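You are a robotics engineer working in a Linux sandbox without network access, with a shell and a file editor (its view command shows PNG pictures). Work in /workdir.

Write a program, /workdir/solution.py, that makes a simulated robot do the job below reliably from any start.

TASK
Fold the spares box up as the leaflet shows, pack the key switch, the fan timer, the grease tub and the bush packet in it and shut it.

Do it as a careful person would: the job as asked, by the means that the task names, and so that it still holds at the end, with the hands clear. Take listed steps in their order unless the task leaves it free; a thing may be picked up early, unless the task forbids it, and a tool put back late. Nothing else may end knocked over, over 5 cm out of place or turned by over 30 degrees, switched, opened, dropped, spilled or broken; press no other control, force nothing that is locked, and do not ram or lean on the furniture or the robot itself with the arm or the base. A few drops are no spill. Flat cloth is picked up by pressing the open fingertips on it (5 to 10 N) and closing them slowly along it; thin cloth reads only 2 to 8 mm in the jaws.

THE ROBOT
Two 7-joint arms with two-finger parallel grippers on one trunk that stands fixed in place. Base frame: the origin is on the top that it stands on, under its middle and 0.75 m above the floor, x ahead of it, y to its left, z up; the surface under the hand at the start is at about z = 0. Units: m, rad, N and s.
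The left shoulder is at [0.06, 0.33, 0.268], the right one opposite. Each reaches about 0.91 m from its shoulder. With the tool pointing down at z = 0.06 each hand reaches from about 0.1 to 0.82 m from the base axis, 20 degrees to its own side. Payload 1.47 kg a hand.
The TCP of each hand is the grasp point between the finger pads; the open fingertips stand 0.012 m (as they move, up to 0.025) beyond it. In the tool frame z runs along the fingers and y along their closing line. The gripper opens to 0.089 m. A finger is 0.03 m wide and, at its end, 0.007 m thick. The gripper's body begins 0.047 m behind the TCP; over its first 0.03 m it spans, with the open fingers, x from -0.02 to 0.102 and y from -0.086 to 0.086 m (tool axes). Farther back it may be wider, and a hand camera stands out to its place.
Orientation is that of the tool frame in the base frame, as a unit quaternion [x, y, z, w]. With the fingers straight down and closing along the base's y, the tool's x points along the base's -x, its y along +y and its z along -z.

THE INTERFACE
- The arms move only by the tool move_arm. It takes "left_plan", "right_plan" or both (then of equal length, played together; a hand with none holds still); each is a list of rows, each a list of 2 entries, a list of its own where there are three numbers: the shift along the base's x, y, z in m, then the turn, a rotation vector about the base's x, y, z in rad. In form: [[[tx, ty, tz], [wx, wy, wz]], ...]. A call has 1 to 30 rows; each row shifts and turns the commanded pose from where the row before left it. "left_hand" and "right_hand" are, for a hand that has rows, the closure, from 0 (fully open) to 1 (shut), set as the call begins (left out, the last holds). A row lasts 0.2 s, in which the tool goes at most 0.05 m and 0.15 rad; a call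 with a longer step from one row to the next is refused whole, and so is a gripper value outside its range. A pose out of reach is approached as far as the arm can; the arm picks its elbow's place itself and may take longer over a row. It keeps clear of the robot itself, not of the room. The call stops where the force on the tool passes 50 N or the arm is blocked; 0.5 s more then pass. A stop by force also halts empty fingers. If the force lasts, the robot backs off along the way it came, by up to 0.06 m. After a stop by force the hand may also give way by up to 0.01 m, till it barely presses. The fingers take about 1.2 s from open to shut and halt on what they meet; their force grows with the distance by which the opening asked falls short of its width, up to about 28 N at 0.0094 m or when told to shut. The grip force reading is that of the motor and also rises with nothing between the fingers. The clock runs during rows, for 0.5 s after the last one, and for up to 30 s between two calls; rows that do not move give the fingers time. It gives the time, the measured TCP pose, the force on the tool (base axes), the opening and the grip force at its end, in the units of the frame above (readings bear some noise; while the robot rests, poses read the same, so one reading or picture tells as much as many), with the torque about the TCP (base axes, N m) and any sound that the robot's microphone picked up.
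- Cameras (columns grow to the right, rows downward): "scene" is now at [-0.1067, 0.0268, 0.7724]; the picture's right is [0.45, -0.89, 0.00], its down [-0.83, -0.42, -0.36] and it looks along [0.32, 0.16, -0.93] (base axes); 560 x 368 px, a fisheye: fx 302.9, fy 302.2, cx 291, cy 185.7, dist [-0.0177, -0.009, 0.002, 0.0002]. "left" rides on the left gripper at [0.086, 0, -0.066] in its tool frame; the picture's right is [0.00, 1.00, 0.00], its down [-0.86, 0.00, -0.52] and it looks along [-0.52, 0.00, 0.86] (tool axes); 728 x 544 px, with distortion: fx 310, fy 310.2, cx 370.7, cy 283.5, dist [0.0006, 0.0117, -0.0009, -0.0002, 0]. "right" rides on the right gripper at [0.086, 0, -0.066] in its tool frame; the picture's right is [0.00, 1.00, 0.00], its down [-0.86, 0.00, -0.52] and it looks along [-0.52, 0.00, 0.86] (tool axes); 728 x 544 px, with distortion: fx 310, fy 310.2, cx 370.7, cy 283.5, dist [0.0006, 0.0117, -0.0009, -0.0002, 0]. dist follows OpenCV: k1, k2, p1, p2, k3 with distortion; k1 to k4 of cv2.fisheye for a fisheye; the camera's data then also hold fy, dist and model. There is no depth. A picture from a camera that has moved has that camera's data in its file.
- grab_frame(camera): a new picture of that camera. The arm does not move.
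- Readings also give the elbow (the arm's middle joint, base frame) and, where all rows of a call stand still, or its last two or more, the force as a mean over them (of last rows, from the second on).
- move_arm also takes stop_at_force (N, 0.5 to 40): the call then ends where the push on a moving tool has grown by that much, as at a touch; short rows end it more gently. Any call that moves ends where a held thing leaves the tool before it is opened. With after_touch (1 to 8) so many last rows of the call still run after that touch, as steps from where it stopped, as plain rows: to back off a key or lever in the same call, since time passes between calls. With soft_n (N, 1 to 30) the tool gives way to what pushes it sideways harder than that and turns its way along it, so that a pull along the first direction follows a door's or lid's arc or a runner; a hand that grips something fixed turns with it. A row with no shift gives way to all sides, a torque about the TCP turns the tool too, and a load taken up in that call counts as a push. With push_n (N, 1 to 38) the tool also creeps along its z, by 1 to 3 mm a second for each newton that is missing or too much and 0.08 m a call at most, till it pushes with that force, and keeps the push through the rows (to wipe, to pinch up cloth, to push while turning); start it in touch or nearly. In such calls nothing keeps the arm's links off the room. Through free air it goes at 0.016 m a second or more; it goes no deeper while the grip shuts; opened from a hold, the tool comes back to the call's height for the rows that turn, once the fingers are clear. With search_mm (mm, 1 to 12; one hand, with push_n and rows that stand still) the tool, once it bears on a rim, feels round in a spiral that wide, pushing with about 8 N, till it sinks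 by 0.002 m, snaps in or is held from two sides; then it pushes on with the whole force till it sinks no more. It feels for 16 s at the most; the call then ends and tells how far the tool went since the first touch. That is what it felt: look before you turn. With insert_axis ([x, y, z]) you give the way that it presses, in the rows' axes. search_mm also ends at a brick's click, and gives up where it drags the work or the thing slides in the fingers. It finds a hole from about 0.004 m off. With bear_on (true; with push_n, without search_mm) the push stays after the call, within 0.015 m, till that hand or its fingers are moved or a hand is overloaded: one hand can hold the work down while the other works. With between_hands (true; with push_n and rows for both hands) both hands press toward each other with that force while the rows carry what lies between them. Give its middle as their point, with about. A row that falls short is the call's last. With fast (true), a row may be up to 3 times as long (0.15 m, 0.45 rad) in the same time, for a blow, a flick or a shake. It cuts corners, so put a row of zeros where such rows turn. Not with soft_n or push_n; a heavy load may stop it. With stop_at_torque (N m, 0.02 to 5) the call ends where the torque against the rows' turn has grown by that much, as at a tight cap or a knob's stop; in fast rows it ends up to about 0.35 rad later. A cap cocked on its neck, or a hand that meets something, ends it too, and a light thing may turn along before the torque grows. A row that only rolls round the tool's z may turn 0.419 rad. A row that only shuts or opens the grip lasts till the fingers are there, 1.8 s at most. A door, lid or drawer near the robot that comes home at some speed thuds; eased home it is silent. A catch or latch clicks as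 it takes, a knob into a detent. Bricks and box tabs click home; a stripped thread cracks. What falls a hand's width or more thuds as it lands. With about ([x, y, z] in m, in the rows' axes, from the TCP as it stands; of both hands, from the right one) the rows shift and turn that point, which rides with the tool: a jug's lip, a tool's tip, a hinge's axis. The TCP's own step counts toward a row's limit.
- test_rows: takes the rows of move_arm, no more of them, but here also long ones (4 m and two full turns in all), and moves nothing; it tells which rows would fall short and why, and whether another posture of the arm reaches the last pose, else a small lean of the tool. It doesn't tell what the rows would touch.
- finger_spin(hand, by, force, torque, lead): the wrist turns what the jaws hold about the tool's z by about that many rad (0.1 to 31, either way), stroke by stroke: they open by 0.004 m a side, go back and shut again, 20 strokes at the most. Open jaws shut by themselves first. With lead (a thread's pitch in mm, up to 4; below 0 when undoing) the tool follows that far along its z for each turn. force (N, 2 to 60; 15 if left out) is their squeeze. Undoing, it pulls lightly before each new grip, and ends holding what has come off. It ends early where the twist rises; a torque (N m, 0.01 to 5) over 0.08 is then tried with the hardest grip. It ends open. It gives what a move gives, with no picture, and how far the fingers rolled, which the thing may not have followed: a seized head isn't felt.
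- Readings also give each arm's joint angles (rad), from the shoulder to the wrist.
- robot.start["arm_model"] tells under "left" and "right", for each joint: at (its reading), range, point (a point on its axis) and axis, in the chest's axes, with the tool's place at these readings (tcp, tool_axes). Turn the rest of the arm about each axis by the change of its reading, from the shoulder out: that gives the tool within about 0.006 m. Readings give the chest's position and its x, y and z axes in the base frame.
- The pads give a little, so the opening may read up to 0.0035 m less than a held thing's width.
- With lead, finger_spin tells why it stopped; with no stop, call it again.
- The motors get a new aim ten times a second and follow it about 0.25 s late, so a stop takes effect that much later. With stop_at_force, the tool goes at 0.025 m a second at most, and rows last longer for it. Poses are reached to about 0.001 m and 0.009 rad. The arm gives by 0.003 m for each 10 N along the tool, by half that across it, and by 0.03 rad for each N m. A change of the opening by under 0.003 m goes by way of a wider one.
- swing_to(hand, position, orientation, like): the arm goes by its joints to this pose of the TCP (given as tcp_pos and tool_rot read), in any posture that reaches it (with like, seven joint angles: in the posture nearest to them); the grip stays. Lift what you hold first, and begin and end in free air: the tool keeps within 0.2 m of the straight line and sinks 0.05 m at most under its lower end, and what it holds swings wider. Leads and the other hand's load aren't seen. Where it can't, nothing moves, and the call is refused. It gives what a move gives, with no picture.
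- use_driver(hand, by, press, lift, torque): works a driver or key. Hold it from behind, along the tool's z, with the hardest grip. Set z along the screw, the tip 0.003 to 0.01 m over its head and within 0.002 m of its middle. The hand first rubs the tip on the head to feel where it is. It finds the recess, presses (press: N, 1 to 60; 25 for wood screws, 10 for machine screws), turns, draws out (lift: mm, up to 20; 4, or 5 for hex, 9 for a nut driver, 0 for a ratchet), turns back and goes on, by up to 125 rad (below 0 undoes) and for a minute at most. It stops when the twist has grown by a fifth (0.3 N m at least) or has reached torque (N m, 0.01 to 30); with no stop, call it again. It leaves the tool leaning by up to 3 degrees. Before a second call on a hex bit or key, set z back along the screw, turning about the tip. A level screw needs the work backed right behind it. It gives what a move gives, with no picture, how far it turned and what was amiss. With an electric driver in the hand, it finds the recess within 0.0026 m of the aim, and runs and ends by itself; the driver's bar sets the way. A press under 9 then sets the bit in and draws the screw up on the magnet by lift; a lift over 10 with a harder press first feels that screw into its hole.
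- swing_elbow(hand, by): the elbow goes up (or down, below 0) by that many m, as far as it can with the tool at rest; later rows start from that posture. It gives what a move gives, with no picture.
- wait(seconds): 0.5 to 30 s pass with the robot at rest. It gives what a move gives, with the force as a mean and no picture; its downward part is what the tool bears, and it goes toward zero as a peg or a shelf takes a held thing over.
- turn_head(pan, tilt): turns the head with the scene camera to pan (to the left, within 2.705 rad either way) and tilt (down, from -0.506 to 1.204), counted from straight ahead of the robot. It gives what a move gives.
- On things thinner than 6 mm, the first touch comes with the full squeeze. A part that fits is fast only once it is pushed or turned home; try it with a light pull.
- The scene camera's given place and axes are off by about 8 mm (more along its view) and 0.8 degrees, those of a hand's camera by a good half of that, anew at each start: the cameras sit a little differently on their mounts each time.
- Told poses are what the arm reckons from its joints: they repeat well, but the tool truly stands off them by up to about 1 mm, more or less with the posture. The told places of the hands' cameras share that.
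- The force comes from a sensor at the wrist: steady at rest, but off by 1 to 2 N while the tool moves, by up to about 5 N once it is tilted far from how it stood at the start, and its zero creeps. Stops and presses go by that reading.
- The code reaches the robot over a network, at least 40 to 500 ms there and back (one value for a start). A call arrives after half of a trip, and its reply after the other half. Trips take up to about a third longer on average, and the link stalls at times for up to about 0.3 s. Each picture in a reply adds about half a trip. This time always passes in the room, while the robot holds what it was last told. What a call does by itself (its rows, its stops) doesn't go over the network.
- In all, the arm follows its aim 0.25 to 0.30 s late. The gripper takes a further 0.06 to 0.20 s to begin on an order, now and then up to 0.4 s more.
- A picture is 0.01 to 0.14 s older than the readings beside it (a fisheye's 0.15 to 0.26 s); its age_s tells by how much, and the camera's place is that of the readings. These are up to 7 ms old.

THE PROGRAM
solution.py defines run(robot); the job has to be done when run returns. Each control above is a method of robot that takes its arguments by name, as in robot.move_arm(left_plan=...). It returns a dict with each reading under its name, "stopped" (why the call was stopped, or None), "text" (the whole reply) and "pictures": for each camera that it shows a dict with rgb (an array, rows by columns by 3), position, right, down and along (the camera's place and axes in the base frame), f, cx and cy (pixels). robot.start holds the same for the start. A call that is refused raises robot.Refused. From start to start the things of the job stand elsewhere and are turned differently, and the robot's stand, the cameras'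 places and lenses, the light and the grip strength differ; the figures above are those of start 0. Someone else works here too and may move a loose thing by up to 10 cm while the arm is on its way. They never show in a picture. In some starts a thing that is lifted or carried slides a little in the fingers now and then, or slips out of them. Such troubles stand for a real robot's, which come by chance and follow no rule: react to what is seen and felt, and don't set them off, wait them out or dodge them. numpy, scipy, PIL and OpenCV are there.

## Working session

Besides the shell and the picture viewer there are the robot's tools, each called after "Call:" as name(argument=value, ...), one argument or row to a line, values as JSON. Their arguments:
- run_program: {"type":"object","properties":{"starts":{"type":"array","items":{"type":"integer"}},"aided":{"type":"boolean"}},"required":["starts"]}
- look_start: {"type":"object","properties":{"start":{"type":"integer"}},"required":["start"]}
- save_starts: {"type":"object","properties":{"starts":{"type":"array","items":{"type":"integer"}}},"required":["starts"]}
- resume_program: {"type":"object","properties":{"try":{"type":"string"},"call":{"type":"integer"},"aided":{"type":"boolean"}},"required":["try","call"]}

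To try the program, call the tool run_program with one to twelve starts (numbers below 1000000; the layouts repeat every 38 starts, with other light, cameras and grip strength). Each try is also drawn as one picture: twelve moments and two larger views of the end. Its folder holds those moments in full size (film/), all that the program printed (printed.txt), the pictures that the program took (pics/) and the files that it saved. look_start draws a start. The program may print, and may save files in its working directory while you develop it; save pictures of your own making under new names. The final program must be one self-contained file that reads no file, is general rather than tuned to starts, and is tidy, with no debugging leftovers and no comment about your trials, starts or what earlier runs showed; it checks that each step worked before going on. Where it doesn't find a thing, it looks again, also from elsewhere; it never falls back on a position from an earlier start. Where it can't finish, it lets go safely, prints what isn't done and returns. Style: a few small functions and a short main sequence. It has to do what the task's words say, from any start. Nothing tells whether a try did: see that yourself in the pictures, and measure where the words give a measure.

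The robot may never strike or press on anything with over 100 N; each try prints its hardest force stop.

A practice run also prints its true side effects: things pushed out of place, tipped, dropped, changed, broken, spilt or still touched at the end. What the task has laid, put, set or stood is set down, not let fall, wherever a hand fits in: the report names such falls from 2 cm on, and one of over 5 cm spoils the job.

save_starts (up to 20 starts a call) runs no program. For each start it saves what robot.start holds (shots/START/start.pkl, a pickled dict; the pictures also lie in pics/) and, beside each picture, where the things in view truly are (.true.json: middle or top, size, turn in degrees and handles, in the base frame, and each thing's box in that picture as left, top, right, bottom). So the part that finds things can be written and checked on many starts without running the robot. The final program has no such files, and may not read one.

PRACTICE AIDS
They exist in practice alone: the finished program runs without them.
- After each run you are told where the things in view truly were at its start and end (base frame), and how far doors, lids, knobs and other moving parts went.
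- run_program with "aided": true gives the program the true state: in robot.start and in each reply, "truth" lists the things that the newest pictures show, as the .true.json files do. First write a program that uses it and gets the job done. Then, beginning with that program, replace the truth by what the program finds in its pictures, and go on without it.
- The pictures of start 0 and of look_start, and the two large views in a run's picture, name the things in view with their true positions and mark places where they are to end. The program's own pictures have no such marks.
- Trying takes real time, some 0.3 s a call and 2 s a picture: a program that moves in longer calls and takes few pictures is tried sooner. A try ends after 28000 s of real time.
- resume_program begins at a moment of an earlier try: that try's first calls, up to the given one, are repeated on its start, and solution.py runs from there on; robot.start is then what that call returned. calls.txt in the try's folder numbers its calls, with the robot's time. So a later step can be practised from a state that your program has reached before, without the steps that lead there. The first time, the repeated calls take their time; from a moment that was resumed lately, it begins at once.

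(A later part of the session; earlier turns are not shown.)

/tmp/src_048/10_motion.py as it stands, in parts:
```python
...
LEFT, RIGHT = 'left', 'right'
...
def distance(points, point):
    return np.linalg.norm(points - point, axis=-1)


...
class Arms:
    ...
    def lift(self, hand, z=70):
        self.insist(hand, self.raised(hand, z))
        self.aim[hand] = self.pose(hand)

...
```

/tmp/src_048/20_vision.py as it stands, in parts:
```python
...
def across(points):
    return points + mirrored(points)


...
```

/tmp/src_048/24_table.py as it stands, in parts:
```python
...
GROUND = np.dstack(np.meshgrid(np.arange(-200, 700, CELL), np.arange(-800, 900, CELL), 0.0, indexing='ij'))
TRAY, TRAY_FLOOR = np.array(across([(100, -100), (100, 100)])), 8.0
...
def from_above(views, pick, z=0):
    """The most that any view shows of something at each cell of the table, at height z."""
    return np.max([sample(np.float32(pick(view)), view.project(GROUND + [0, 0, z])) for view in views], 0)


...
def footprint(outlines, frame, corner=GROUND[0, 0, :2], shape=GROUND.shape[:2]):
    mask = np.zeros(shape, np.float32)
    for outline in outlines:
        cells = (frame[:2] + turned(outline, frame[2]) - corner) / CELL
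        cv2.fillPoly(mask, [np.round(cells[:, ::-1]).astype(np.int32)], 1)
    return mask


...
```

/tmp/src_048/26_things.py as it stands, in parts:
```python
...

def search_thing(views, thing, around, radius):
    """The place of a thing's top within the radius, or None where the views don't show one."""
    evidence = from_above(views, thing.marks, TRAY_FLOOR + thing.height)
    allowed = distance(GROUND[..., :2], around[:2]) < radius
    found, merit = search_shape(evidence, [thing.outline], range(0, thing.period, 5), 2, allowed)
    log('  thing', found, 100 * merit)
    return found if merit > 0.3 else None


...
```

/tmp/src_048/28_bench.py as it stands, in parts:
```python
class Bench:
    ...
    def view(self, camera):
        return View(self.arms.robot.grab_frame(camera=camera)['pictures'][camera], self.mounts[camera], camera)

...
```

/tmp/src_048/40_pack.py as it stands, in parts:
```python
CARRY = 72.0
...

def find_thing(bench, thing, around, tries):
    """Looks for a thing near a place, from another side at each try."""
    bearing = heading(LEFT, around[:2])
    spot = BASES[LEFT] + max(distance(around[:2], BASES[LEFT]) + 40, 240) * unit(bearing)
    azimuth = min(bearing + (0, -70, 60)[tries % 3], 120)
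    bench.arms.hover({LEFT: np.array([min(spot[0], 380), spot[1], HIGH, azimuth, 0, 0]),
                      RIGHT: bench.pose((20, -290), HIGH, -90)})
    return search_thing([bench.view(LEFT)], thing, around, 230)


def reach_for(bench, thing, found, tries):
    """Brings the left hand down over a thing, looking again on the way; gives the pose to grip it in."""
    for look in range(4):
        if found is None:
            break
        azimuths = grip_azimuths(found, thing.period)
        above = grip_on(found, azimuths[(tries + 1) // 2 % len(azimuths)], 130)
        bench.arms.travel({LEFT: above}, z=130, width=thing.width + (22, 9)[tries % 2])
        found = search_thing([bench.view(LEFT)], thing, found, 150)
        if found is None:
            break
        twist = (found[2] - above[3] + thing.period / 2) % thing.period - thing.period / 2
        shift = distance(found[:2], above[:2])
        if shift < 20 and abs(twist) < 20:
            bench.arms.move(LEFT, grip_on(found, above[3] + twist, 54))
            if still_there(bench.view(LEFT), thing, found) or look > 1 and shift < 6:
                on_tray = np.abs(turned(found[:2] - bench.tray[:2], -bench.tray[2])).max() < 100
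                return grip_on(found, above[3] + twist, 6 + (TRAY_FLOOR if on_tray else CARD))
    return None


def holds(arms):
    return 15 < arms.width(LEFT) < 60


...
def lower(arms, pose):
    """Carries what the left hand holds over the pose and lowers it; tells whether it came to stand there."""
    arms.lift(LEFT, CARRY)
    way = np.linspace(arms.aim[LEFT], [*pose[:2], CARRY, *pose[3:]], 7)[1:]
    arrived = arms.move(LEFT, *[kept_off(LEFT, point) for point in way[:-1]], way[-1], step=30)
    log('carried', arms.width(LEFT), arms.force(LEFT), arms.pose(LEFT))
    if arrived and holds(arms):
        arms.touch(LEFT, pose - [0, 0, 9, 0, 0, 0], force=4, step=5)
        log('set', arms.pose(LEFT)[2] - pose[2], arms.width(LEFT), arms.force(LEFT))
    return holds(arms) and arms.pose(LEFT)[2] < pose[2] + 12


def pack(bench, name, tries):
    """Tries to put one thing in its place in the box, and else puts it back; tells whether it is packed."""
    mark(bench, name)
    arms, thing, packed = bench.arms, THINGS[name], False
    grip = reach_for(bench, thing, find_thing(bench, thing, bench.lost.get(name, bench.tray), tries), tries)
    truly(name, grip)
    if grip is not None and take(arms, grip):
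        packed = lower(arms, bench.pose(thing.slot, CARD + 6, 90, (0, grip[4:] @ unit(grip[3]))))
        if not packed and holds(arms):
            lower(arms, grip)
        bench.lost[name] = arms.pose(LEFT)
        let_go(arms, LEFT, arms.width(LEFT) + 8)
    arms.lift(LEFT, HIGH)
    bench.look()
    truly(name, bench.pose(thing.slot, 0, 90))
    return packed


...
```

```bash
cd /workdir; cat runs/048_start29/printed.txt | tail -20; grep -n -E "survey|slide|carry|==" runs/048_start29/log.txt | cut -c1-170 | head -50; cat dev/raw.py
```

```text
1:[17] survey [ 128. -164.   93.] [ 129. -160.   92.] [268. 144.  72.]
2:[17] slide [ 240. -185.    0.] [103 -30] [ -35 -255] 26 [ 171.6 -165.5   26.7] 2.4
8:[30] slide [ 240. -185.    0.] [100  95] [  88 -195] 49 [ 240. -185.    0.] -20.0
14:[43] slide [ 240. -185.    0.] [ 45 138] [  88 -195] 49 [ 240. -185.    0.] -16.0
19:[55] slide [ 240. -185.    0.] [-45 138] [  88 -195] 49 [ 240. -185.    0.] -8.0
24:[67] slide [ 240. -185.    0.] [-45 138] [  88 -195] 49 [ 240. -185.    0.] -4.0
29:[78] slide [ 240. -185.    0.] [-45 138] [  35 -255] 49 [ 240. -185.    0.] 0.6
36:[111] slide [ 240. -185.    0.] [-45 138] [  35 -255] 49 [ 240. -185.    0.] -6.3
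42:[127] == far side t=268
53:[155] == near side t=320
54:[155] carry [ 265. -190.  -10.] 8.0
67:[192] == near back ear t=388
72:[203] == far back ear t=412
77:[214] == far front ear t=436
82:[225] == near front ear t=460
87:[236] == front wall t=485
110:[296] == far wing t=583
111:[296] carry [245. -75.   0.] 8.0
124:[335] == tuck t=654
125:[335] carry [300. -85.   0.] 5.9
138:[372] == near wing t=721
149:[400] == back wall t=776
157:[421] == back wall t=815
166:[440] == key switch t=854
177:[461] == fan timer t=893
192:[492] == grease tub t=939
203:[513] == bush packet t=975
215:[536] == lid t=1018
import sys,json,numpy as np
np.set_printoptions(precision=1,suppress=True,linewidth=200)
run,a,b=sys.argv[1],int(sys.argv[2]),int(sys.argv[3])
for l in open(f'/workdir/runs/{run}/raw.txt'):
    r=json.loads(l)
    if a<=r['call']<=b and 'left_tcp_pos' in r:
        print(r['call'],r['name'],r['opts'],r['clock'],(r.get('stopped') or '')[:30])
        for h in sys.argv[4:] or ('left','right'): print('   ',h,np.array(r[h+'_tcp_pos'])*1000,np.array(r[h+'_contact_force']),round(r[h+'_width']*1000,1),np.round(r[h+'_joint angles'],2).tolist())
```

```bash
cd /workdir; python3 - <<'E'
import re
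p='src/26_things.py'; s=open(p).read()
s=s.replace('''def search_thing(views, thing, around, radius):
    """The place of a thing's top within the radius, or None where the views don't show one."""
    evidence = from_above(views, thing.marks, TRAY_FLOOR + thing.height)
    allowed = distance(GROUND[..., :2], around[:2]) < radius
    found, merit''','''def search_thing(view, thing, allowed):
    """The place of a thing's top among the allowed cells, or None where the view doesn't show one."""
    evidence = from_above([view], thing.marks, TRAY_FLOOR + thing.height)
    found, merit''')
open(p,'w').write(s)
p='src/40_pack.py'; s=open(p).read()
s=s.replace('''def find_thing(bench''','''def within(bench, around, radius):
    """The cells near a place where a thing can lie: on the tray, in the box or on the free table."""
    lid = footprint([[(-130, -70), (-130, -330), (130, -330), (130, -70)]], bench.box) > 0
    usable = (footprint([TRAY], bench.tray) > 0) | (bench.room > -12) & (GROUND[..., 0] < 440) & ~lid
    return usable & (distance(GROUND[..., :2], around[:2]) < radius)


def find_thing(bench''')
s=s.replace("return search_thing([bench.view(LEFT)], thing, around, 230)","return search_thing(bench.view(LEFT), thing, within(bench, around, 230))")
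s=s.replace("found = search_thing([bench.view(LEFT)], thing, found, 150)","found = search_thing(bench.view(LEFT), thing, within(bench, found, 150))")
s=s.replace('''    arms.lift(LEFT, CARRY)
    way = np''','''    if arms.aim[LEFT][2] < CARRY - 3:
        arms.lift(LEFT, CARRY)
    way = np''')
s=s.replace('''    grip = reach_for(bench, thing, find_thing(bench, thing, bench.lost.get(name, bench.tray), tries), tries)
''','''    around = bench.tray if tries % 4 == 2 else bench.lost.get(name, bench.tray)
    grip = reach_for(bench, thing, find_thing(bench, thing, around, tries), tries)
''')
open(p,'w').write(s)
E
sed -n 55,110p src/40_pack.py; cat dev/dry.py | head -60
```

```text
    return None


def holds(arms):
    return 15 < arms.width(LEFT) < 60


def take(arms, grip):
    """Grips a thing from above and lifts it; tells whether it is in the jaws."""
    opening = arms.width(LEFT)
    arms.touch(LEFT, grip + [0, 0, np.hypot(*grip[4:]) / 4, 0, 0, 0], force=4, step=5)
    log('down', grip, arms.pose(LEFT)[2], arms.force(LEFT))
    if arms.pose(LEFT)[2] < grip[2] + 8:
        arms.move(LEFT, *[arms.aim[LEFT]] * 5, width=0)
        log('grip', arms.width(LEFT), arms.force(LEFT))
        if holds(arms):
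            arms.move(LEFT, arms.raised(LEFT, CARRY), step=15)
            return holds(arms)
        let_go(arms, LEFT, opening)
    return False


def lower(arms, pose):
    """Carries what the left hand holds over the pose and lowers it; tells whether it came to stand there."""
    if arms.aim[LEFT][2] < CARRY - 3:
        arms.lift(LEFT, CARRY)
    way = np.linspace(arms.aim[LEFT], [*pose[:2], CARRY, *pose[3:]], 7)[1:]
    arrived = arms.move(LEFT, *[kept_off(LEFT, point) for point in way[:-1]], way[-1], step=30)
    log('carried', arms.width(LEFT), arms.force(LEFT), arms.pose(LEFT))
    if arrived and holds(arms):
        arms.touch(LEFT, pose - [0, 0, 9, 0, 0, 0], force=4, step=5)
        log('set', arms.pose(LEFT)[2] - pose[2], arms.width(LEFT), arms.force(LEFT))
    return holds(arms) and arms.pose(LEFT)[2] < pose[2] + 12


def pack(bench, name, tries):
    """Tries to put one thing in its place in the box, and else puts it back; tells whether it is packed."""
    mark(bench, name)
    arms, thing, packed = bench.arms, THINGS[name], False
    around = bench.tray if tries % 4 == 2 else bench.lost.get(name, bench.tray)
    grip = reach_for(bench, thing, find_thing(bench, thing, around, tries), tries)
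    truly(name, grip)
    if grip is not None and take(arms, grip):
        packed = lower(arms, bench.pose(thing.slot, CARD + 6, 90, (0, grip[4:] @ unit(grip[3]))))
        if not packed and holds(arms):
            lower(arms, grip)
        bench.lost[name] = arms.pose(LEFT)
        let_go(arms, LEFT, arms.width(LEFT) + 8)
    arms.lift(LEFT, HIGH)
    bench.look()
    truly(name, bench.pose(thing.slot, 0, 90))
    return packed


def pack_things(bench):
    """Packs the things in turn; one that is hemmed in waits till the others are gone."""
"""Plays solution.py on a robot without physics or vision and reports the least kinematic margins per call."""
import sys, pickle, glob, numpy as np, os, traceback
sys.path.insert(0,'/workdir/dev'); import kin
from scipy.spatial.transform import Rotation as Rot
from layouts import things
from cam import load
LIM=dict(arms=18,hands=0,ownL=20,ownR=20,pole=5,j4L=-3,j4R=-3,j7L=3,j7R=3)
class Fake:
    class Refused(Exception): pass
    def __init__(s,n):
        s.start=pickle.load(open(f'/workdir/shots/{n}/start.pkl','rb')); s.T=things(n); s.st=dict(s.start); s.n=0; s.start['truth']=list(s.T.values()); s.seen=set()
    def pose(s,h): return np.array(s.st[h+'_tcp_pos']),Rot.from_quat(s.st[h+'_tool_rot']).as_matrix()
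    def move_arm(s,**kw):
        s.n+=1; n=len(kw.get('left_plan') or kw.get('right_plan')); assert n<=30; w={}
        stop='stop_at_force' in kw; s.st['clock']+=0.6+0.2*n
        for i in range(n):
            for h in ('left','right'):
                if h+'_plan' in kw:
                    d,r=map(np.array,kw[h+'_plan'][i]); p,R=s.pose(h); roll=np.linalg.norm(np.cross(r,R[:,2]))<0.01 and np.linalg.norm(d)<1e-4
                    assert np.linalg.norm(d)<=0.05 and np.linalg.norm(r)<=(0.419 if roll else 0.15),(d,r)
                    if stop and s.step not in S.THINGS: d=d*0.45
                    s.st[h+'_tcp_pos']=list(p+d); s.st[h+'_tool_rot']=list((Rot.from_rotvec(r)*Rot.from_matrix(R)).as_quat())
                    if h+'_hand' in kw: s.st[h+'_width']=max(0.089*(1-kw[h+'_hand']),0.009)
            if (i%2==0 or i==n-1) and s.n>1:
                m=kin.check(s.pose('left'),s.pose('right'),s.st['left_width'],s.st['right_width'])
                for k,v in m.items(): w[k]=min(w.get(k,1e9),v)
        bad={k:round(v) for k,v in w.items() if v<LIM[k]}
        where=[f.name+':'+str(f.lineno) for f in traceback.extract_stack() if f.filename.endswith('solution.py') and f.name not in ('run','fold','fold_box','f','play','move','travel','hover','touch')]
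        if bad and (where[0],*bad) not in s.seen: s.seen.add((where[0],*bad)); print('  ',s.step,bad,*[np.round(s.pose(h)[0]*1e3) for h in ('left','right')],where[:2])
        return dict(s.st,stopped='touch' if stop else None,text='',truth=[],heard='click click' if kw.get('stop_at_force')==25 else '')
    def wait(s,**k): s.n+=1; return dict(s.st,text='')
    turn_head=wait
    def grab_frame(s,camera): return dict(s.st,text='')
    def swing_to(s,hand,position,orientation,like):
        s.st[hand+'_tcp_pos']=position; s.st[hand+'_tool_rot']=orientation; s.st[hand+'_joint angles']=like; s.st['clock']+=1.5; return dict(s.st,text='')
if __name__=='__main__':
    os.chdir('/tmp'); sys.path.insert(0,'/workdir'); import solution as S
    S.Arms.force=lambda s,h: np.array([0,0,20. if s.aim[h][2]<35 else 7.]); S.Bench.view=lambda s,c: None; S.Bench.update=lambda s,v,r=None,slack=0: True; S.fit_box=lambda v,b,f,slack: (b,f,1)
    S.search_thing=lambda v,t,a,r: [np.array([*(1000*np.array(f.T[k]['centre'][:2])),f.T[k]['yaw']]) for k in S.THINGS if S.THINGS[k] is t][0]
    S.still_there=lambda *a: True; S.Arms.width=lambda s,h: S.THINGS[f.step].width if f.step in S.THINGS else 9
    class V: mount=np.zeros(6); camera={'model':'x'}
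    S.Bench.view=lambda s,c: V
    for n in map(int,sys.argv[1:]):
        f=Fake(n); f.step='start'; S.mark=lambda b,name: (setattr(f,'step',name),f.places.append(tuple(b.box.round().astype(int).tolist())) if tuple(b.box.round()) not in f.places else 0); f.places=[]
        run=sorted(glob.glob('/workdir/runs/0[4-9]*_*')+glob.glob('/workdir/runs/037_*'))[::-1]; d=[r for r in run if int(r.split('start')[1])%38==n and ('037_' in r or os.path.exists(r+'/log.txt') and 'survey' in open(r+'/log.txt').read(600))]
        files=[x for x in sorted(glob.glob(d[0]+'/pics/*.png')) if '/000' not in x and 'scene' not in x][:6] if d else [f'/workdir/shots/{n}/pics/000_{c}.png' for c in ('scene','left','right')]
        S.TRUTH.clear(); S.Spy(f); views=[S.View(load(x),np.zeros(6)) for x in files]; S.search_box=lambda v,fo,l: S.true_box()
        if not hasattr(S,"fr"): S.fr=S.free_room; S.st=S.search_tray
        S.search_tray=lambda v: np.array([*(1000*np.mean([f.T[k]['centre'][:2] for k in S.THINGS],0)),f.T['key switch']['yaw']]); S.free_room=lambda v,b,fo,t: S.fr(views,b,fo,S.st(views))
        print('layout',n,d[0][-12:] if d else ''); S.run(f); print('   calls',f.n,'clock',round(f.st['clock']),f.places)
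```

```bash
cd /workdir; python3 - <<'E'
p='src/40_pack.py'; s=open(p).read()
s=s.replace('''    """The cells near a place where a thing can lie: on the tray, in the box or on the free table."""
    lid = footprint([[(-130, -70), (-130, -330), (130, -330), (130, -70)]], bench.box) > 0
    usable = (footprint([TRAY], bench.tray) > 0) | (bench.room > -12) & (GROUND[..., 0] < 440) & ~lid
    return usable & (distance(GROUND[..., :2], around[:2]) < radius)
''','''    """The cells near a place where a thing can lie: about the tray, in the box or on the free table."""
    cells, lid = GROUND[..., :2], footprint([across([(130, -330), (130, -70)])], bench.box) > 0
    usable = (distance(cells, bench.tray[:2]) < 190) | (bench.room > -12) & (cells[..., 0] < 440)
    return usable & ~lid & (distance(cells, around[:2]) < radius)
''')
s=s.replace('''    if arms.aim[LEFT][2] < CARRY - 3:
        arms.lift(LEFT, CARRY)
    way = np''','''    way = np''')
s=s.replace('''        if not packed and holds(arms):
            lower(arms, grip)
''','''        if not packed and holds(arms):
            arms.lift(LEFT, CARRY)
            lower(arms, grip)
''')
open(p,'w').write(s)
p='dev/dry.py'; s=open(p).read()
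s=s.replace("S.search_thing=lambda v,t,a,r:","S.search_thing=lambda v,t,a:")
open(p,'w').write(s)
E
bash dev/mk.sh; timeout 550 python3 dev/dry.py 16 17 18 19 20 21 24 25 26 28 30 32 33 35 36 37 2>&1 | cut -c1-220
```

```text
layout 16 /037_start54
   calls 399 clock 750 [(305, -190, 0), (325, -190, 0), (325, -191, 0), (305, -75, 0), (350, -55, 0)]
layout 17 
   far wing {'arms': 18} [377.   6.  42.] [252. -52.  20.] ['attempt:1102', 'fold_wing:996']
   calls 390 clock 734 [(305, 180, 0), (325, 185, 0), (325, 184, 0), (350, 185, 0)]
layout 18 
   calls 399 clock 749 [(285, -160, 0), (305, -155, 0), (305, -156, 0), (300, -40, 0), (350, -25, 0)]
layout 19 
   calls 383 clock 715 [(305, -145, -10), (305, -146, -10), (305, -60, 0), (350, -40, 0)]
layout 20 
   far wing {'arms': 18} [377.   6.  42.] [252. -52.  20.] ['attempt:1102', 'fold_wing:996']
   calls 389 clock 723 [(305, 180, 0), (325, 190, 0), (325, 189, 0), (350, 195, 0)]
layout 21 /041_start21
   calls 384 clock 724 [(280, 180, 0), (300, 195, 0), (300, 194, 0), (350, 200, 0)]
layout 24 
   calls 398 clock 743 [(305, -150, 0), (325, -150, 0), (325, -151, 0), (305, -35, 0), (350, -20, 0)]
layout 25 
   far wing {'arms': 8} [362.  -5.  42.] [233. -50.  19.] ['attempt:1102', 'fold_wing:996']
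   calls 400 clock 760 [(275, 165, 0), (305, 190, 0), (305, 189, 0), (305, 175, -5), (340, 195, 0)]
layout 26 /041_start26
   calls 399 clock 754 [(305, -90, 0), (325, -90, 0), (325, -91, 0), (305, 25, 0), (350, 45, 0)]
layout 28 
   far wing {'arms': 16} [377.   1.  42.] [253. -57.  20.] ['attempt:1102', 'fold_wing:996']
   calls 390 clock 733 [(305, 175, 0), (325, 180, 0), (325, 179, 0), (350, 185, 0)]
layout 30 
   calls 389 clock 720 [(295, -205, 0), (310, -210, 0), (310, -211, 0), (305, -95, 0), (350, -95, 0)]
layout 32 
   calls 391 clock 733 [(305, -190, 0), (325, -195, 0), (325, -196, 0), (305, -75, 0), (350, -60, 0)]
layout 33 /041_start33
   calls 389 clock 723 [(295, -150, 0), (325, -150, 0), (325, -151, 0), (305, -35, 0), (350, -20, 0)]
layout 35 
   calls 382 clock 710 [(285, -150, 0), (285, -151, 0), (305, -50, 0), (350, -35, 0)]
layout 36 
   calls 391 clock 734 [(305, -135, 0), (325, -135, 0), (325, -136, 0), (305, -30, 0), (350, -20, 0)]
layout 37 /042_start37
   far wing {'arms': 18} [377.   6.  42.] [252. -52.  20.] ['attempt:1102', 'fold_wing:996']
   calls 400 clock 764 [(305, 180, 0), (325, 185, 0), (325, 184, 0), (350, 195, 0)]
```

Call:
run_program(
  starts=[92,93,94,95,96,97,100,101,102,104,106,108],
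  aided=true,
)

```text
start 92: the program ran to its end; ended at 950 s after 544 calls; force stops 0; side effects: none; picture: runs/049_start92/film.png
truly, at the start (base frame, m): spares box middle [0.215, -0.279, 0.002], turned -83.0 degrees; key switch middle [0.322, 0.198, 0.022], turned 157.0 degrees; spares box inside top [0.217, -0.279, 0.003], turned -83.0 degrees; fan timer middle [0.301, 0.109, 0.024], turned 157.0 degrees; grease tub middle [0.211, 0.141, 0.022], turned 157.0 degrees; bush packet middle [0.23, 0.231, 0.019], turned -113.0 degrees; spares box lid middle [0.397, -0.256, 0.002], turned to 0.0 degrees (shut 90.0, open 0.0); spares box back wall middle [0.309, -0.267, 0.002], turned to -0.0 degrees (shut 90.0, open 0.0); spares box lid flap middle [0.481, -0.246, 0.002], turned to 0.0 degrees (shut 90.0, open 0.0); spares box left lid wing middle [0.388, -0.158, 0.002], turned to 0.0 degrees (shut 90.0, open 0.0); spares box right lid wing middle [0.412, -0.354, 0.002], turned to 0.0 degrees (shut 90.0, open 0.0); box leaflet middle [0.614, -0.193, 0.133], turned -86.0 degrees; spares tray middle [0.27, 0.165, 0.007], turned 157.0 degrees; spares box left back ear middle [0.295, -0.159, 0.002], turned to 0.0 degrees (shut 90.0, open 0.0); spares box right back ear middle [0.322, -0.375, 0.002], turned to 0.0 degrees (shut 90.0, open 0.0); spares box left side middle [0.202, -0.171, 0.002], turned to 0.0 degrees (shut 90.0, open 0.0)
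truly, at the end (base frame, m): spares box middle [0.356, -0.06, 0.002], turned 179.0 degrees; spares box inside top [0.356, -0.061, 0.003], turned 179.0 degrees; spares box wall top middle [0.358, 0.009, 0.047], turned to 85.4 degrees (shut 90.0, open 0.0); spares box lid middle [0.356, -0.065, 0.044], turned to 91.8 degrees (shut 90.0, open 0.0); spares box inner wall middle [0.357, 0.005, 0.025], turned to 93.7 degrees (shut 90.0, open 0.0); spares box lid flap middle [0.357, 0.002, 0.024], turned to 88.4 degrees (shut 90.0, open 0.0); spares box front wall middle [0.358, 0.012, 0.024], turned to 89.4 degrees (shut 90.0, open 0.0); spares box back wall middle [0.354, -0.131, 0.024], turned to 89.9 degrees (shut 90.0, open 0.0); spares box right lid wing middle [0.273, -0.061, 0.027], turned to 87.6 degrees (shut 90.0, open 0.0); spares box left lid wing middle [0.439, -0.064, 0.027], turned to 87.6 degrees (shut 90.0, open 0.0); spares box right side middle [0.269, -0.058, 0.024], turned to 89.3 degrees (shut 90.0, open 0.0); spares box left side middle [0.443, -0.062, 0.024], turned to 89.5 degrees (shut 90.0, open 0.0); box leaflet middle [0.614, -0.193, 0.133], turned -86.0 degrees; spares tray middle [0.27, 0.165, 0.007], turned 157.0 degrees; fan vane middle [0.442, 0.02, 0.655], turned 0.0 degrees; fan vane middle [0.442, -0.19, 0.655], turned 0.0 degrees
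truly, parts that move: spares box lid turns from 90 (shut) to 0 (open) degrees: 0 at the start, -0.1 to 91.8 on the way, 91.8 at the end; spares box back wall turns from 90 (shut) to 0 (open) degrees: -0 at the start, -0.3 to 90.8 on the way, 89.9 at the end; spares box lid flap turns from 90 (shut) to 0 (open) degrees: 0 at the start, 0 to 134.9 on the way, 88.4 at the end; spares box left lid wing turns from 90 (shut) to 0 (open) degrees: 0 at the start, -0.1 to 149.1 on the way, 87.6 at the end; spares box right lid wing turns from 90 (shut) to 0 (open) degrees: 0 at the start, -0.1 to 148 on the way, 87.6 at the end; spares box left back ear turns from 90 (shut) to 0 (open) degrees: 0 at the start, -27.9 to 168 on the way, 94.6 at the end; spares box right back ear turns from 90 (shut) to 0 (open) degrees: 0 at the start, -24.3 to 158.2 on the way, 89.7 at the end; spares box left side turns from 90 (shut) to 0 (open) degrees: 0 at the start, -0.1 to 146.7 on the way, 89.5 at the end

start 93: the program ran to its end; ended at 998 s after 552 calls; force stops 0; side effects: none; picture: runs/049_start93/film.png
truly, at the start (base frame, m): spares box middle [0.187, 0.155, 0.002], turned -110.0 degrees; key switch middle [0.152, 0.638, 0.022], turned -86.0 degrees; spares box inside top [0.188, 0.154, 0.003], turned -110.0 degrees; fan timer middle [0.24, 0.66, 0.024], turned -86.0 degrees; grease tub middle [0.252, 0.566, 0.022], turned -86.0 degrees; bush packet middle [0.164, 0.542, 0.019], turned 4.0 degrees; spares box right lid wing middle [0.328, -0.001, 0.002], turned to 0.0 degrees (shut 90.0, open 0.0); spares box right back ear middle [0.238, 0.021, 0.002], turned to 0.0 degrees (shut 90.0, open 0.0); spares box lid middle [0.359, 0.093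, 0.002], turned to 0.0 degrees (shut 90.0, open 0.0); rim cap middle [0.442, 0.025, 0.645], turned -90.0 degrees; rim cap middle [0.442, -0.02, 0.645], turned -90.0 degrees; spares box back wall middle [0.275, 0.123, 0.002], turned to -0.0 degrees (shut 90.0, open 0.0); rim cap middle [0.442, 0.07, 0.645], turned -90.0 degrees; spares box lid flap middle [0.438, 0.064, 0.002], turned to 0.0 degrees (shut 90.0, open 0.0); spares tray middle [0.204, 0.607, 0.007], turned -86.0 degrees; hub cap middle [0.44, -0.085, 0.649], turned -90.0 degrees
truly, at the end (base frame, m): spares box inside top [0.355, 0.19, 0.003], turned 180.0 degrees; spares box wall top middle [0.356, 0.26, 0.047], turned to 86.4 degrees (shut 90.0, open 0.0); spares box lid middle [0.355, 0.185, 0.047], turned to 92.3 degrees (shut 90.0, open 0.0); spares box lid flap middle [0.356, 0.252, 0.029], turned to 87.2 degrees (shut 90.0, open 0.0); spares box inner wall middle [0.356, 0.256, 0.025], turned to 92.7 degrees (shut 90.0, open 0.0); spares box front wall middle [0.356, 0.263, 0.024], turned to 89.4 degrees (shut 90.0, open 0.0); spares box back wall middle [0.355, 0.119, 0.024], turned to 87.4 degrees (shut 90.0, open 0.0); spares box right lid wing middle [0.273, 0.188, 0.03], turned to 87.5 degrees (shut 90.0, open 0.0); spares box left lid wing middle [0.438, 0.187, 0.03], turned to 87.6 degrees (shut 90.0, open 0.0); spares box right side middle [0.269, 0.192, 0.024], turned to 89.3 degrees (shut 90.0, open 0.0); spares box left side middle [0.442, 0.191, 0.024], turned to 89.4 degrees (shut 90.0, open 0.0); box leaflet middle [0.611, 0.207, 0.133], turned -89.0 degrees; blue work shorts middle [0.391, -0.255, 0.029], its own corners (two of the hem, then the upper outer ends) [[0.356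, -0.301, 0.002], [0.452, -0.29, 0.001], [0.458, -0.295, 0.035], [0.391, -0.342, 0.001]], the middle of its top edge [0.479, -0.243, 0.055], 24% lying open; rim cap middle [0.442, 0.025, 0.645], turned -90.0 degrees; rim cap middle [0.442, 0.07, 0.645], turned -90.0 degrees; rim cap middle [0.442, -0.02, 0.645], turned -90.0 degrees
truly, parts that move: spares box right lid wing turns from 90 (shut) to 0 (open) degrees: 0 at the start, 0 to 149.6 on the way, 87.5 at the end; spares box right back ear turns from 90 (shut) to 0 (open) degrees: 0 at the start, -21.5 to 148.8 on the way, 89.4 at the end; spares box lid turns from 90 (shut) to 0 (open) degrees: 0 at the start, -0.2 to 92.3 on the way, 92.3 at the end; spares box back wall turns from 90 (shut) to 0 (open) degrees: -0 at the start, -0.7 to 90.8 on the way, 87.4 at the end; spares box lid flap turns from 90 (shut) to 0 (open) degrees: 0 at the start, 0 to 133.7 on the way, 87.2 at the end; spares box right side turns from 90 (shut) to 0 (open) degrees: 0 at the start, 0 to 143.8 on the way, 89.3 at the end; spares box left lid wing turns from 90 (shut) to 0 (open) degrees: 0 at the start, 0 to 150 on the way, 87.6 at the end; spares box left back ear turns from 90 (shut) to 0 (open) degrees: 0 at the start, -27.9 to 171.3 on the way, 91 at the end

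start 94: the program ran to its end; ended at 762 s after 425 calls; force stops 0; side effects: none; picture: runs/049_start94/film.png
truly, at the start (base frame, m): spares box middle [0.23, -0.287, 0.002], turned 111.0 degrees; key switch middle [0.255, 0.093, 0.022], turned 18.0 degrees; spares box inside top [0.229, -0.288, 0.003], turned 111.0 degrees; fan timer middle [0.213, 0.174, 0.024], turned 18.0 degrees; grease tub middle [0.302, 0.208, 0.022], turned 18.0 degrees; bush packet middle [0.346, 0.128, 0.019], turned 108.0 degrees; box leaflet middle [0.577, -0.17, 0.133], turned -97.0 degrees; spares box inner wall middle [0.366, -0.236, 0.002], turned to 0.0 degrees (shut 90.0, open 0.0); spares tray middle [0.273, 0.151, 0.007], turned 18.0 degrees; spares box wall top middle [0.343, -0.245, 0.002], turned to -0.0 degrees (shut 90.0, open 0.0); spares box right front ear middle [0.282, -0.151, 0.002], turned to -0.0 degrees (shut 90.0, open 0.0); spares box front wall middle [0.318, -0.254, 0.002], turned to -0.0 degrees (shut 90.0, open 0.0); spares box left front ear middle [0.36, -0.355, 0.002], turned to -0.0 degrees (shut 90.0, open 0.0); spares box right side middle [0.192, -0.185, 0.002], turned to 0.0 degrees (shut 90.0, open 0.0); fan head tray middle [0.56, -0.12, 0.645], turned -90.0 degrees; fan vane middle [0.442, -0.12, 0.655], turned 0.0 degrees
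truly, at the end (base frame, m): spares box middle [0.306, -0.216, 0.002], turned -180.0 degrees; key switch middle [0.255, 0.093, 0.022], turned 18.0 degrees; spares box inside top [0.306, -0.218, 0.003], turned -180.0 degrees; fan timer middle [0.213, 0.174, 0.024], turned 18.0 degrees; grease tub middle [0.302, 0.208, 0.022], turned 18.0 degrees; bush packet middle [0.346, 0.128, 0.019], turned 108.0 degrees; spares box inner wall middle [0.305, -0.114, 0.064], turned to 1.2 degrees (shut 90.0, open 0.0); spares box wall top middle [0.305, -0.114, 0.038], turned to 41.4 degrees (shut 90.0, open 0.0); spares box left front ear middle [0.365, -0.151, 0.026], turned to 97.4 degrees (shut 90.0, open 0.0); spares box right front ear middle [0.245, -0.145, 0.026], turned to 84.8 degrees (shut 90.0, open 0.0); spares box front wall middle [0.305, -0.129, 0.018], turned to 47.6 degrees (shut 90.0, open 0.0); spares box right side middle [0.217, -0.216, 0.024], turned to 85.2 degrees (shut 90.0, open 0.0); spares box left side middle [0.394, -0.216, 0.024], turned to 85.6 degrees (shut 90.0, open 0.0); spares box right back ear middle [0.243, -0.283, 0.026], turned to 92.0 degrees (shut 90.0, open 0.0); spares box left back ear middle [0.369, -0.282, 0.026], turned to 94.4 degrees (shut 90.0, open 0.0); spares box lid middle [0.306, -0.399, 0.002], turned to -0.1 degrees (shut 90.0, open 0.0)
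truly, parts that move: spares box inner wall turns from 90 (shut) to 0 (open) degrees: 0 at the start, 0 to 14.1 on the way, 1.2 at the end; spares box wall top turns from 90 (shut) to 0 (open) degrees: -0 at the start, -0.1 to 84.9 on the way, 41.4 at the end; spares box right front ear turns from 90 (shut) to 0 (open) degrees: -0 at the start, -25.5 to 148.9 on the way, 84.8 at the end; spares box front wall turns from 90 (shut) to 0 (open) degrees: -0 at the start, -0 to 92 on the way, 47.6 at the end; spares box left front ear turns from 90 (shut) to 0 (open) degrees: -0 at the start, -27.9 to 170.1 on the way, 97.4 at the end; spares box right side turns from 90 (shut) to 0 (open) degrees: 0 at the start, -0.1 to 145.3 on the way, 85.2 at the end; spares box right back ear turns from 90 (shut) to 0 (open) degrees: 0 at the start, -25.4 to 161.5 on the way, 92 at the end; spares box back wall turns from 90 (shut) to 0 (open) degrees: -0 at the start, -0.3 to 1 on the way, 0.2 at the end
Stopped, as the front wall could not be locked. Not done: fold the box, pack it, shut it.

start 95: the program ran to its end; ended at 933 s after 509 calls; force stops 0; side effects: none; picture: runs/049_start95/film.png
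truly, at the start (base frame, m): spares box middle [0.254, -0.165, 0.002], turned 103.0 degrees; key switch middle [0.203, 0.142, 0.022], turned -19.0 degrees; spares box inside top [0.252, -0.165, 0.003], turned 103.0 degrees; fan timer middle [0.219, 0.232, 0.024], turned -19.0 degrees; grease tub middle [0.31, 0.205, 0.022], turned -19.0 degrees; bush packet middle [0.297, 0.115, 0.019], turned 71.0 degrees; spares tray middle [0.253, 0.178, 0.007], turned -19.0 degrees; box leaflet middle [0.592, -0.134, 0.133], turned -79.0 degrees; spares box wall top middle [0.371, -0.137, 0.002], turned to -0.0 degrees (shut 90.0, open 0.0); spares box inner wall middle [0.396, -0.132, 0.002], turned to 0.0 degrees (shut 90.0, open 0.0); spares box front wall middle [0.346, -0.143, 0.002], turned to -0.0 degrees (shut 90.0, open 0.0); fan vane middle [0.442, -0.16, 0.655], turned 0.0 degrees; fan vane middle [0.442, -0.09, 0.655], turned 0.0 degrees; spares box right front ear middle [0.323, -0.037, 0.002], turned to -0.0 degrees (shut 90.0, open 0.0); rim cap middle [0.442, -0.23, 0.645], turned -90.0 degrees; spares box left front ear middle [0.373, -0.249, 0.002], turned to -0.0 degrees (shut 90.0, open 0.0)
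truly, at the end (base frame, m): spares box inside top [0.355, -0.032, 0.003], turned 177.0 degrees; spares box wall top middle [0.358, 0.038, 0.047], turned to 84.8 degrees (shut 90.0, open 0.0); spares box lid middle [0.354, -0.036, 0.044], turned to 93.6 degrees (shut 90.0, open 0.0); spares box inner wall middle [0.358, 0.035, 0.025], turned to 94.3 degrees (shut 90.0, open 0.0); spares box front wall middle [0.358, 0.042, 0.024], turned to 89.4 degrees (shut 90.0, open 0.0); spares box lid flap middle [0.357, 0.031, 0.023], turned to 86.4 degrees (shut 90.0, open 0.0); spares box back wall middle [0.351, -0.102, 0.024], turned to 88.6 degrees (shut 90.0, open 0.0); spares box left lid wing middle [0.437, -0.038, 0.027], turned to 87.6 degrees (shut 90.0, open 0.0); spares box right lid wing middle [0.272, -0.03, 0.027], turned to 87.6 degrees (shut 90.0, open 0.0); spares box left side middle [0.441, -0.034, 0.024], turned to 89.7 degrees (shut 90.0, open 0.0); spares box right side middle [0.268, -0.026, 0.024], turned to 89.5 degrees (shut 90.0, open 0.0); box leaflet middle [0.592, -0.134, 0.133], turned -79.0 degrees; spares tray middle [0.253, 0.178, 0.007], turned -19.0 degrees; rim cap middle [0.442, -0.23, 0.645], turned -90.0 degrees; fan vane middle [0.442, 0.05, 0.655], turned 0.0 degrees; fan vane middle [0.442, -0.02, 0.655], turned 0.0 degrees
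truly, parts that move: spares box wall top turns from 90 (shut) to 0 (open) degrees: -0 at the start, -0.1 to 97.4 on the way, 84.8 at the end; spares box inner wall turns from 90 (shut) to 0 (open) degrees: 0 at the start, 0 to 108.8 on the way, 94.3 at the end; spares box front wall turns from 90 (shut) to 0 (open) degrees: -0 at the start, -0 to 92.2 on the way, 89.4 at the end; spares box right front ear turns from 90 (shut) to 0 (open) degrees: -0 at the start, -25.5 to 150.3 on the way, 89.6 at the end; spares box left front ear turns from 90 (shut) to 0 (open) degrees: -0 at the start, -27.9 to 169.7 on the way, 89.6 at the end; spares box right side turns from 90 (shut) to 0 (open) degrees: 0 at the start, 0 to 145.3 on the way, 89.5 at the end; spares box left side turns from 90 (shut) to 0 (open) degrees: 0 at the start, 0 to 146.8 on the way, 89.7 at the end; spares box back wall turns from 90 (shut) to 0 (open) degrees: -0 at the start, -0.2 to 90.8 on the way, 88.6 at the end

start 96: the program ran to its end; ended at 908 s after 521 calls; force stops 0; side effects: none; picture: runs/049_start96/film.png
truly, at the start (base frame, m): spares box middle [0.208, 0.154, 0.002], turned -175.0 degrees; key switch middle [0.173, 0.508, 0.022], turned -3.0 degrees; spares box inside top [0.208, 0.152, 0.003], turned -175.0 degrees; fan timer middle [0.163, 0.599, 0.024], turned -3.0 degrees; grease tub middle [0.258, 0.599, 0.022], turned -3.0 degrees; bush packet middle [0.27, 0.508, 0.019], turned 87.0 degrees; spares box left lid wing middle [0.323, -0.023, 0.002], turned to 0.0 degrees (shut 90.0, open 0.0); spares box left back ear middle [0.325, 0.07, 0.002], turned to 0.0 degrees (shut 90.0, open 0.0); spares tray middle [0.211, 0.556, 0.007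], turned -3.0 degrees; spares box lid middle [0.224, -0.029, 0.002], turned to 0.0 degrees (shut 90.0, open 0.0); spares box back wall middle [0.216, 0.06, 0.002], turned to -0.0 degrees (shut 90.0, open 0.0); rim cap middle [0.442, 0.025, 0.645], turned -90.0 degrees; rim cap middle [0.442, -0.02, 0.645], turned -90.0 degrees; rim cap middle [0.442, 0.07, 0.645], turned -90.0 degrees; spares box lid flap middle [0.231, -0.113, 0.002], turned to 0.0 degrees (shut 90.0, open 0.0); spares box left side middle [0.317, 0.163, 0.002], turned to 0.0 degrees (shut 90.0, open 0.0)
truly, at the end (base frame, m): spares box wall top middle [0.354, 0.254, 0.047], turned to 86.0 degrees (shut 90.0, open 0.0); spares box lid middle [0.354, 0.178, 0.051], turned to 88.9 degrees (shut 90.0, open 0.0); spares box lid flap middle [0.354, 0.246, 0.038], turned to 89.5 degrees (shut 90.0, open 0.0); spares box front wall middle [0.354, 0.257, 0.024], turned to 89.4 degrees (shut 90.0, open 0.0); spares box right lid wing middle [0.271, 0.182, 0.035], turned to 87.4 degrees (shut 90.0, open 0.0); spares box left lid wing middle [0.436, 0.182, 0.035], turned to 87.5 degrees (shut 90.0, open 0.0); spares box back wall middle [0.354, 0.113, 0.024], turned to 86.8 degrees (shut 90.0, open 0.0); spares box right side middle [0.267, 0.186, 0.024], turned to 89.2 degrees (shut 90.0, open 0.0); spares box left side middle [0.44, 0.185, 0.024], turned to 89.3 degrees (shut 90.0, open 0.0); box leaflet middle [0.598, 0.245, 0.133], turned -94.0 degrees; blue work shorts middle [0.391, -0.254, 0.029], its own corners (two of the hem, then the upper outer ends) [[0.356, -0.301, 0.002], [0.452, -0.29, 0.001], [0.458, -0.295, 0.036], [0.391, -0.342, 0.001]], the middle of its top edge [0.479, -0.243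, 0.054], 24% lying open; rim cap middle [0.442, 0.025, 0.645], turned -90.0 degrees; rim cap middle [0.442, 0.07, 0.645], turned -90.0 degrees; rim cap middle [0.442, -0.02, 0.645], turned -90.0 degrees; fan vane middle [0.442, 0.21, 0.655], turned 0.0 degrees; fan vane middle [0.442, 0.28, 0.655], turned 0.0 degrees
truly, parts that move: spares box left lid wing turns from 90 (shut) to 0 (open) degrees: 0 at the start, -0.1 to 150.6 on the way, 87.5 at the end; spares box left back ear turns from 90 (shut) to 0 (open) degrees: 0 at the start, -27.9 to 168.7 on the way, 89.3 at the end; spares box lid turns from 90 (shut) to 0 (open) degrees: 0 at the start, -0.2 to 90.8 on the way, 88.9 at the end; spares box back wall turns from 90 (shut) to 0 (open) degrees: -0 at the start, -0.7 to 90.7 on the way, 86.8 at the end; spares box lid flap turns from 90 (shut) to 0 (open) degrees: 0 at the start, 0 to 135 on the way, 89.5 at the end; spares box left side turns from 90 (shut) to 0 (open) degrees: 0 at the start, -0.1 to 146.5 on the way, 89.3 at the end; spares box right lid wing turns from 90 (shut) to 0 (open) degrees: 0 at the start, 0 to 147.2 on the way, 87.4 at the end; spares box right back ear turns from 90 (shut) to 0 (open) degrees: 0 at the start, -18.3 to 149.1 on the way, 89.3 at the end

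start 97: the program ran to its end; ended at 667 s after 315 calls; force stops 2, the hardest at 59 N; side effects: none; picture: runs/049_start97/film.png
truly, at the start (base frame, m): spares box middle [0.225, 0.11, 0.002], turned -132.0 degrees; key switch middle [0.238, 0.579, 0.022], turned -173.0 degrees; spares box inside top [0.226, 0.109, 0.003], turned -132.0 degrees; fan timer middle [0.264, 0.492, 0.024], turned -173.0 degrees; grease tub middle [0.17, 0.476, 0.022], turned -173.0 degrees; bush packet middle [0.142, 0.563, 0.019], turned -83.0 degrees; box leaflet middle [0.579, 0.194, 0.133], turned -82.0 degrees; spares box left lid wing middle [0.429, 0.059, 0.003], turned to -0.0 degrees (shut 90.0, open 0.0); spares box lid middle [0.361, -0.013, 0.003], turned to 0.4 degrees (shut 90.0, open 0.0); spares box lid flap middle [0.423, -0.069, 0.004], turned to 0.0 degrees (shut 90.0, open 0.0); spares box left back ear middle [0.367, 0.128, 0.002], turned to -0.0 degrees (shut 90.0, open 0.0); spares box back wall middle [0.295, 0.047, 0.002], turned to 0.3 degrees (shut 90.0, open 0.0); spares box right lid wing middle [0.296, -0.088, 0.003], turned to -0.0 degrees (shut 90.0, open 0.0); spares box left side middle [0.298, 0.191, 0.002], turned to 0.0 degrees (shut 90.0, open 0.0); spares box right back ear middle [0.221, -0.033, 0.002], turned to -0.0 degrees (shut 90.0, open 0.0); blue work shorts middle [0.39, -0.255, 0.029], its own corners (two of the hem, then the upper outer ends) [[0.356, -0.301, 0.002], [0.452, -0.29, 0.001], [0.458, -0.296, 0.035], [0.391, -0.342, 0.001]], the middle of its top edge [0.479, -0.243, 0.055], 24% lying open
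truly, at the end (base frame, m): spares box middle [0.314, 0.223, 0.002], turned -179.0 degrees; key switch middle [0.238, 0.579, 0.022], turned -173.0 degrees; spares box inside top [0.314, 0.221, 0.003], turned -179.0 degrees; fan timer middle [0.264, 0.492, 0.024], turned -173.0 degrees; grease tub middle [0.17, 0.476, 0.022], turned -173.0 degrees; bush packet middle [0.142, 0.563, 0.019], turned -83.0 degrees; spares box inner wall middle [0.313, 0.329, 0.039], turned to 8.3 degrees (shut 90.0, open 0.0); spares box right back ear middle [0.252, 0.152, 0.026], turned to 84.8 degrees (shut 90.0, open 0.0); spares box right front ear middle [0.254, 0.29, 0.026], turned to 90.6 degrees (shut 90.0, open 0.0); spares box left back ear middle [0.378, 0.157, 0.026], turned to 94.7 degrees (shut 90.0, open 0.0); spares box left front ear middle [0.374, 0.289, 0.026], turned to 96.1 degrees (shut 90.0, open 0.0); spares box right side middle [0.226, 0.222, 0.024], turned to 85.5 degrees (shut 90.0, open 0.0); spares box wall top middle [0.313, 0.338, 0.015], turned to 89.7 degrees (shut 90.0, open 0.0); spares box back wall middle [0.315, 0.129, 0.002], turned to 0.0 degrees (shut 90.0, open 0.0); spares box front wall middle [0.314, 0.317, 0.007], turned to 13.3 degrees (shut 90.0, open 0.0); spares box left side middle [0.403, 0.224, 0.024], turned to 85.6 degrees (shut 90.0, open 0.0)
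truly, parts that move: spares box left lid wing turns from 90 (shut) to 0 (open) degrees: -0 at the start, -0 to 0.9 on the way, 0.6 at the end; spares box lid turns from 90 (shut) to 0 (open) degrees: 0.4 at the start, -0.3 to 0.4 on the way, -0 at the end; spares box lid flap turns from 90 (shut) to 0 (open) degrees: 0 at the start, 0 to 1 on the way, 0 at the end; spares box left back ear turns from 90 (shut) to 0 (open) degrees: -0 at the start, -26.9 to 165.3 on the way, 94.7 at the end; spares box back wall turns from 90 (shut) to 0 (open) degrees: 0.3 at the start, -0.7 to 0.7 on the way, 0 at the end; spares box right lid wing turns from 90 (shut) to 0 (open) degrees: -0 at the start, -0 to 0.2 on the way, 0.1 at the end; spares box left side turns from 90 (shut) to 0 (open) degrees: 0 at the start, -0.1 to 145.9 on the way, 85.6 at the end; spares box right back ear turns from 90 (shut) to 0 (open) degrees: -0 at the start, -24 to 148.8 on the way, 84.8 at the end
Stopped, as the front wall could not be locked. Not done: fold the box, pack it, shut it.

start 100: the program ran to its end; ended at 1106 s after 531 calls; force stops 0; side effects: none; picture: runs/049_start100/film.png
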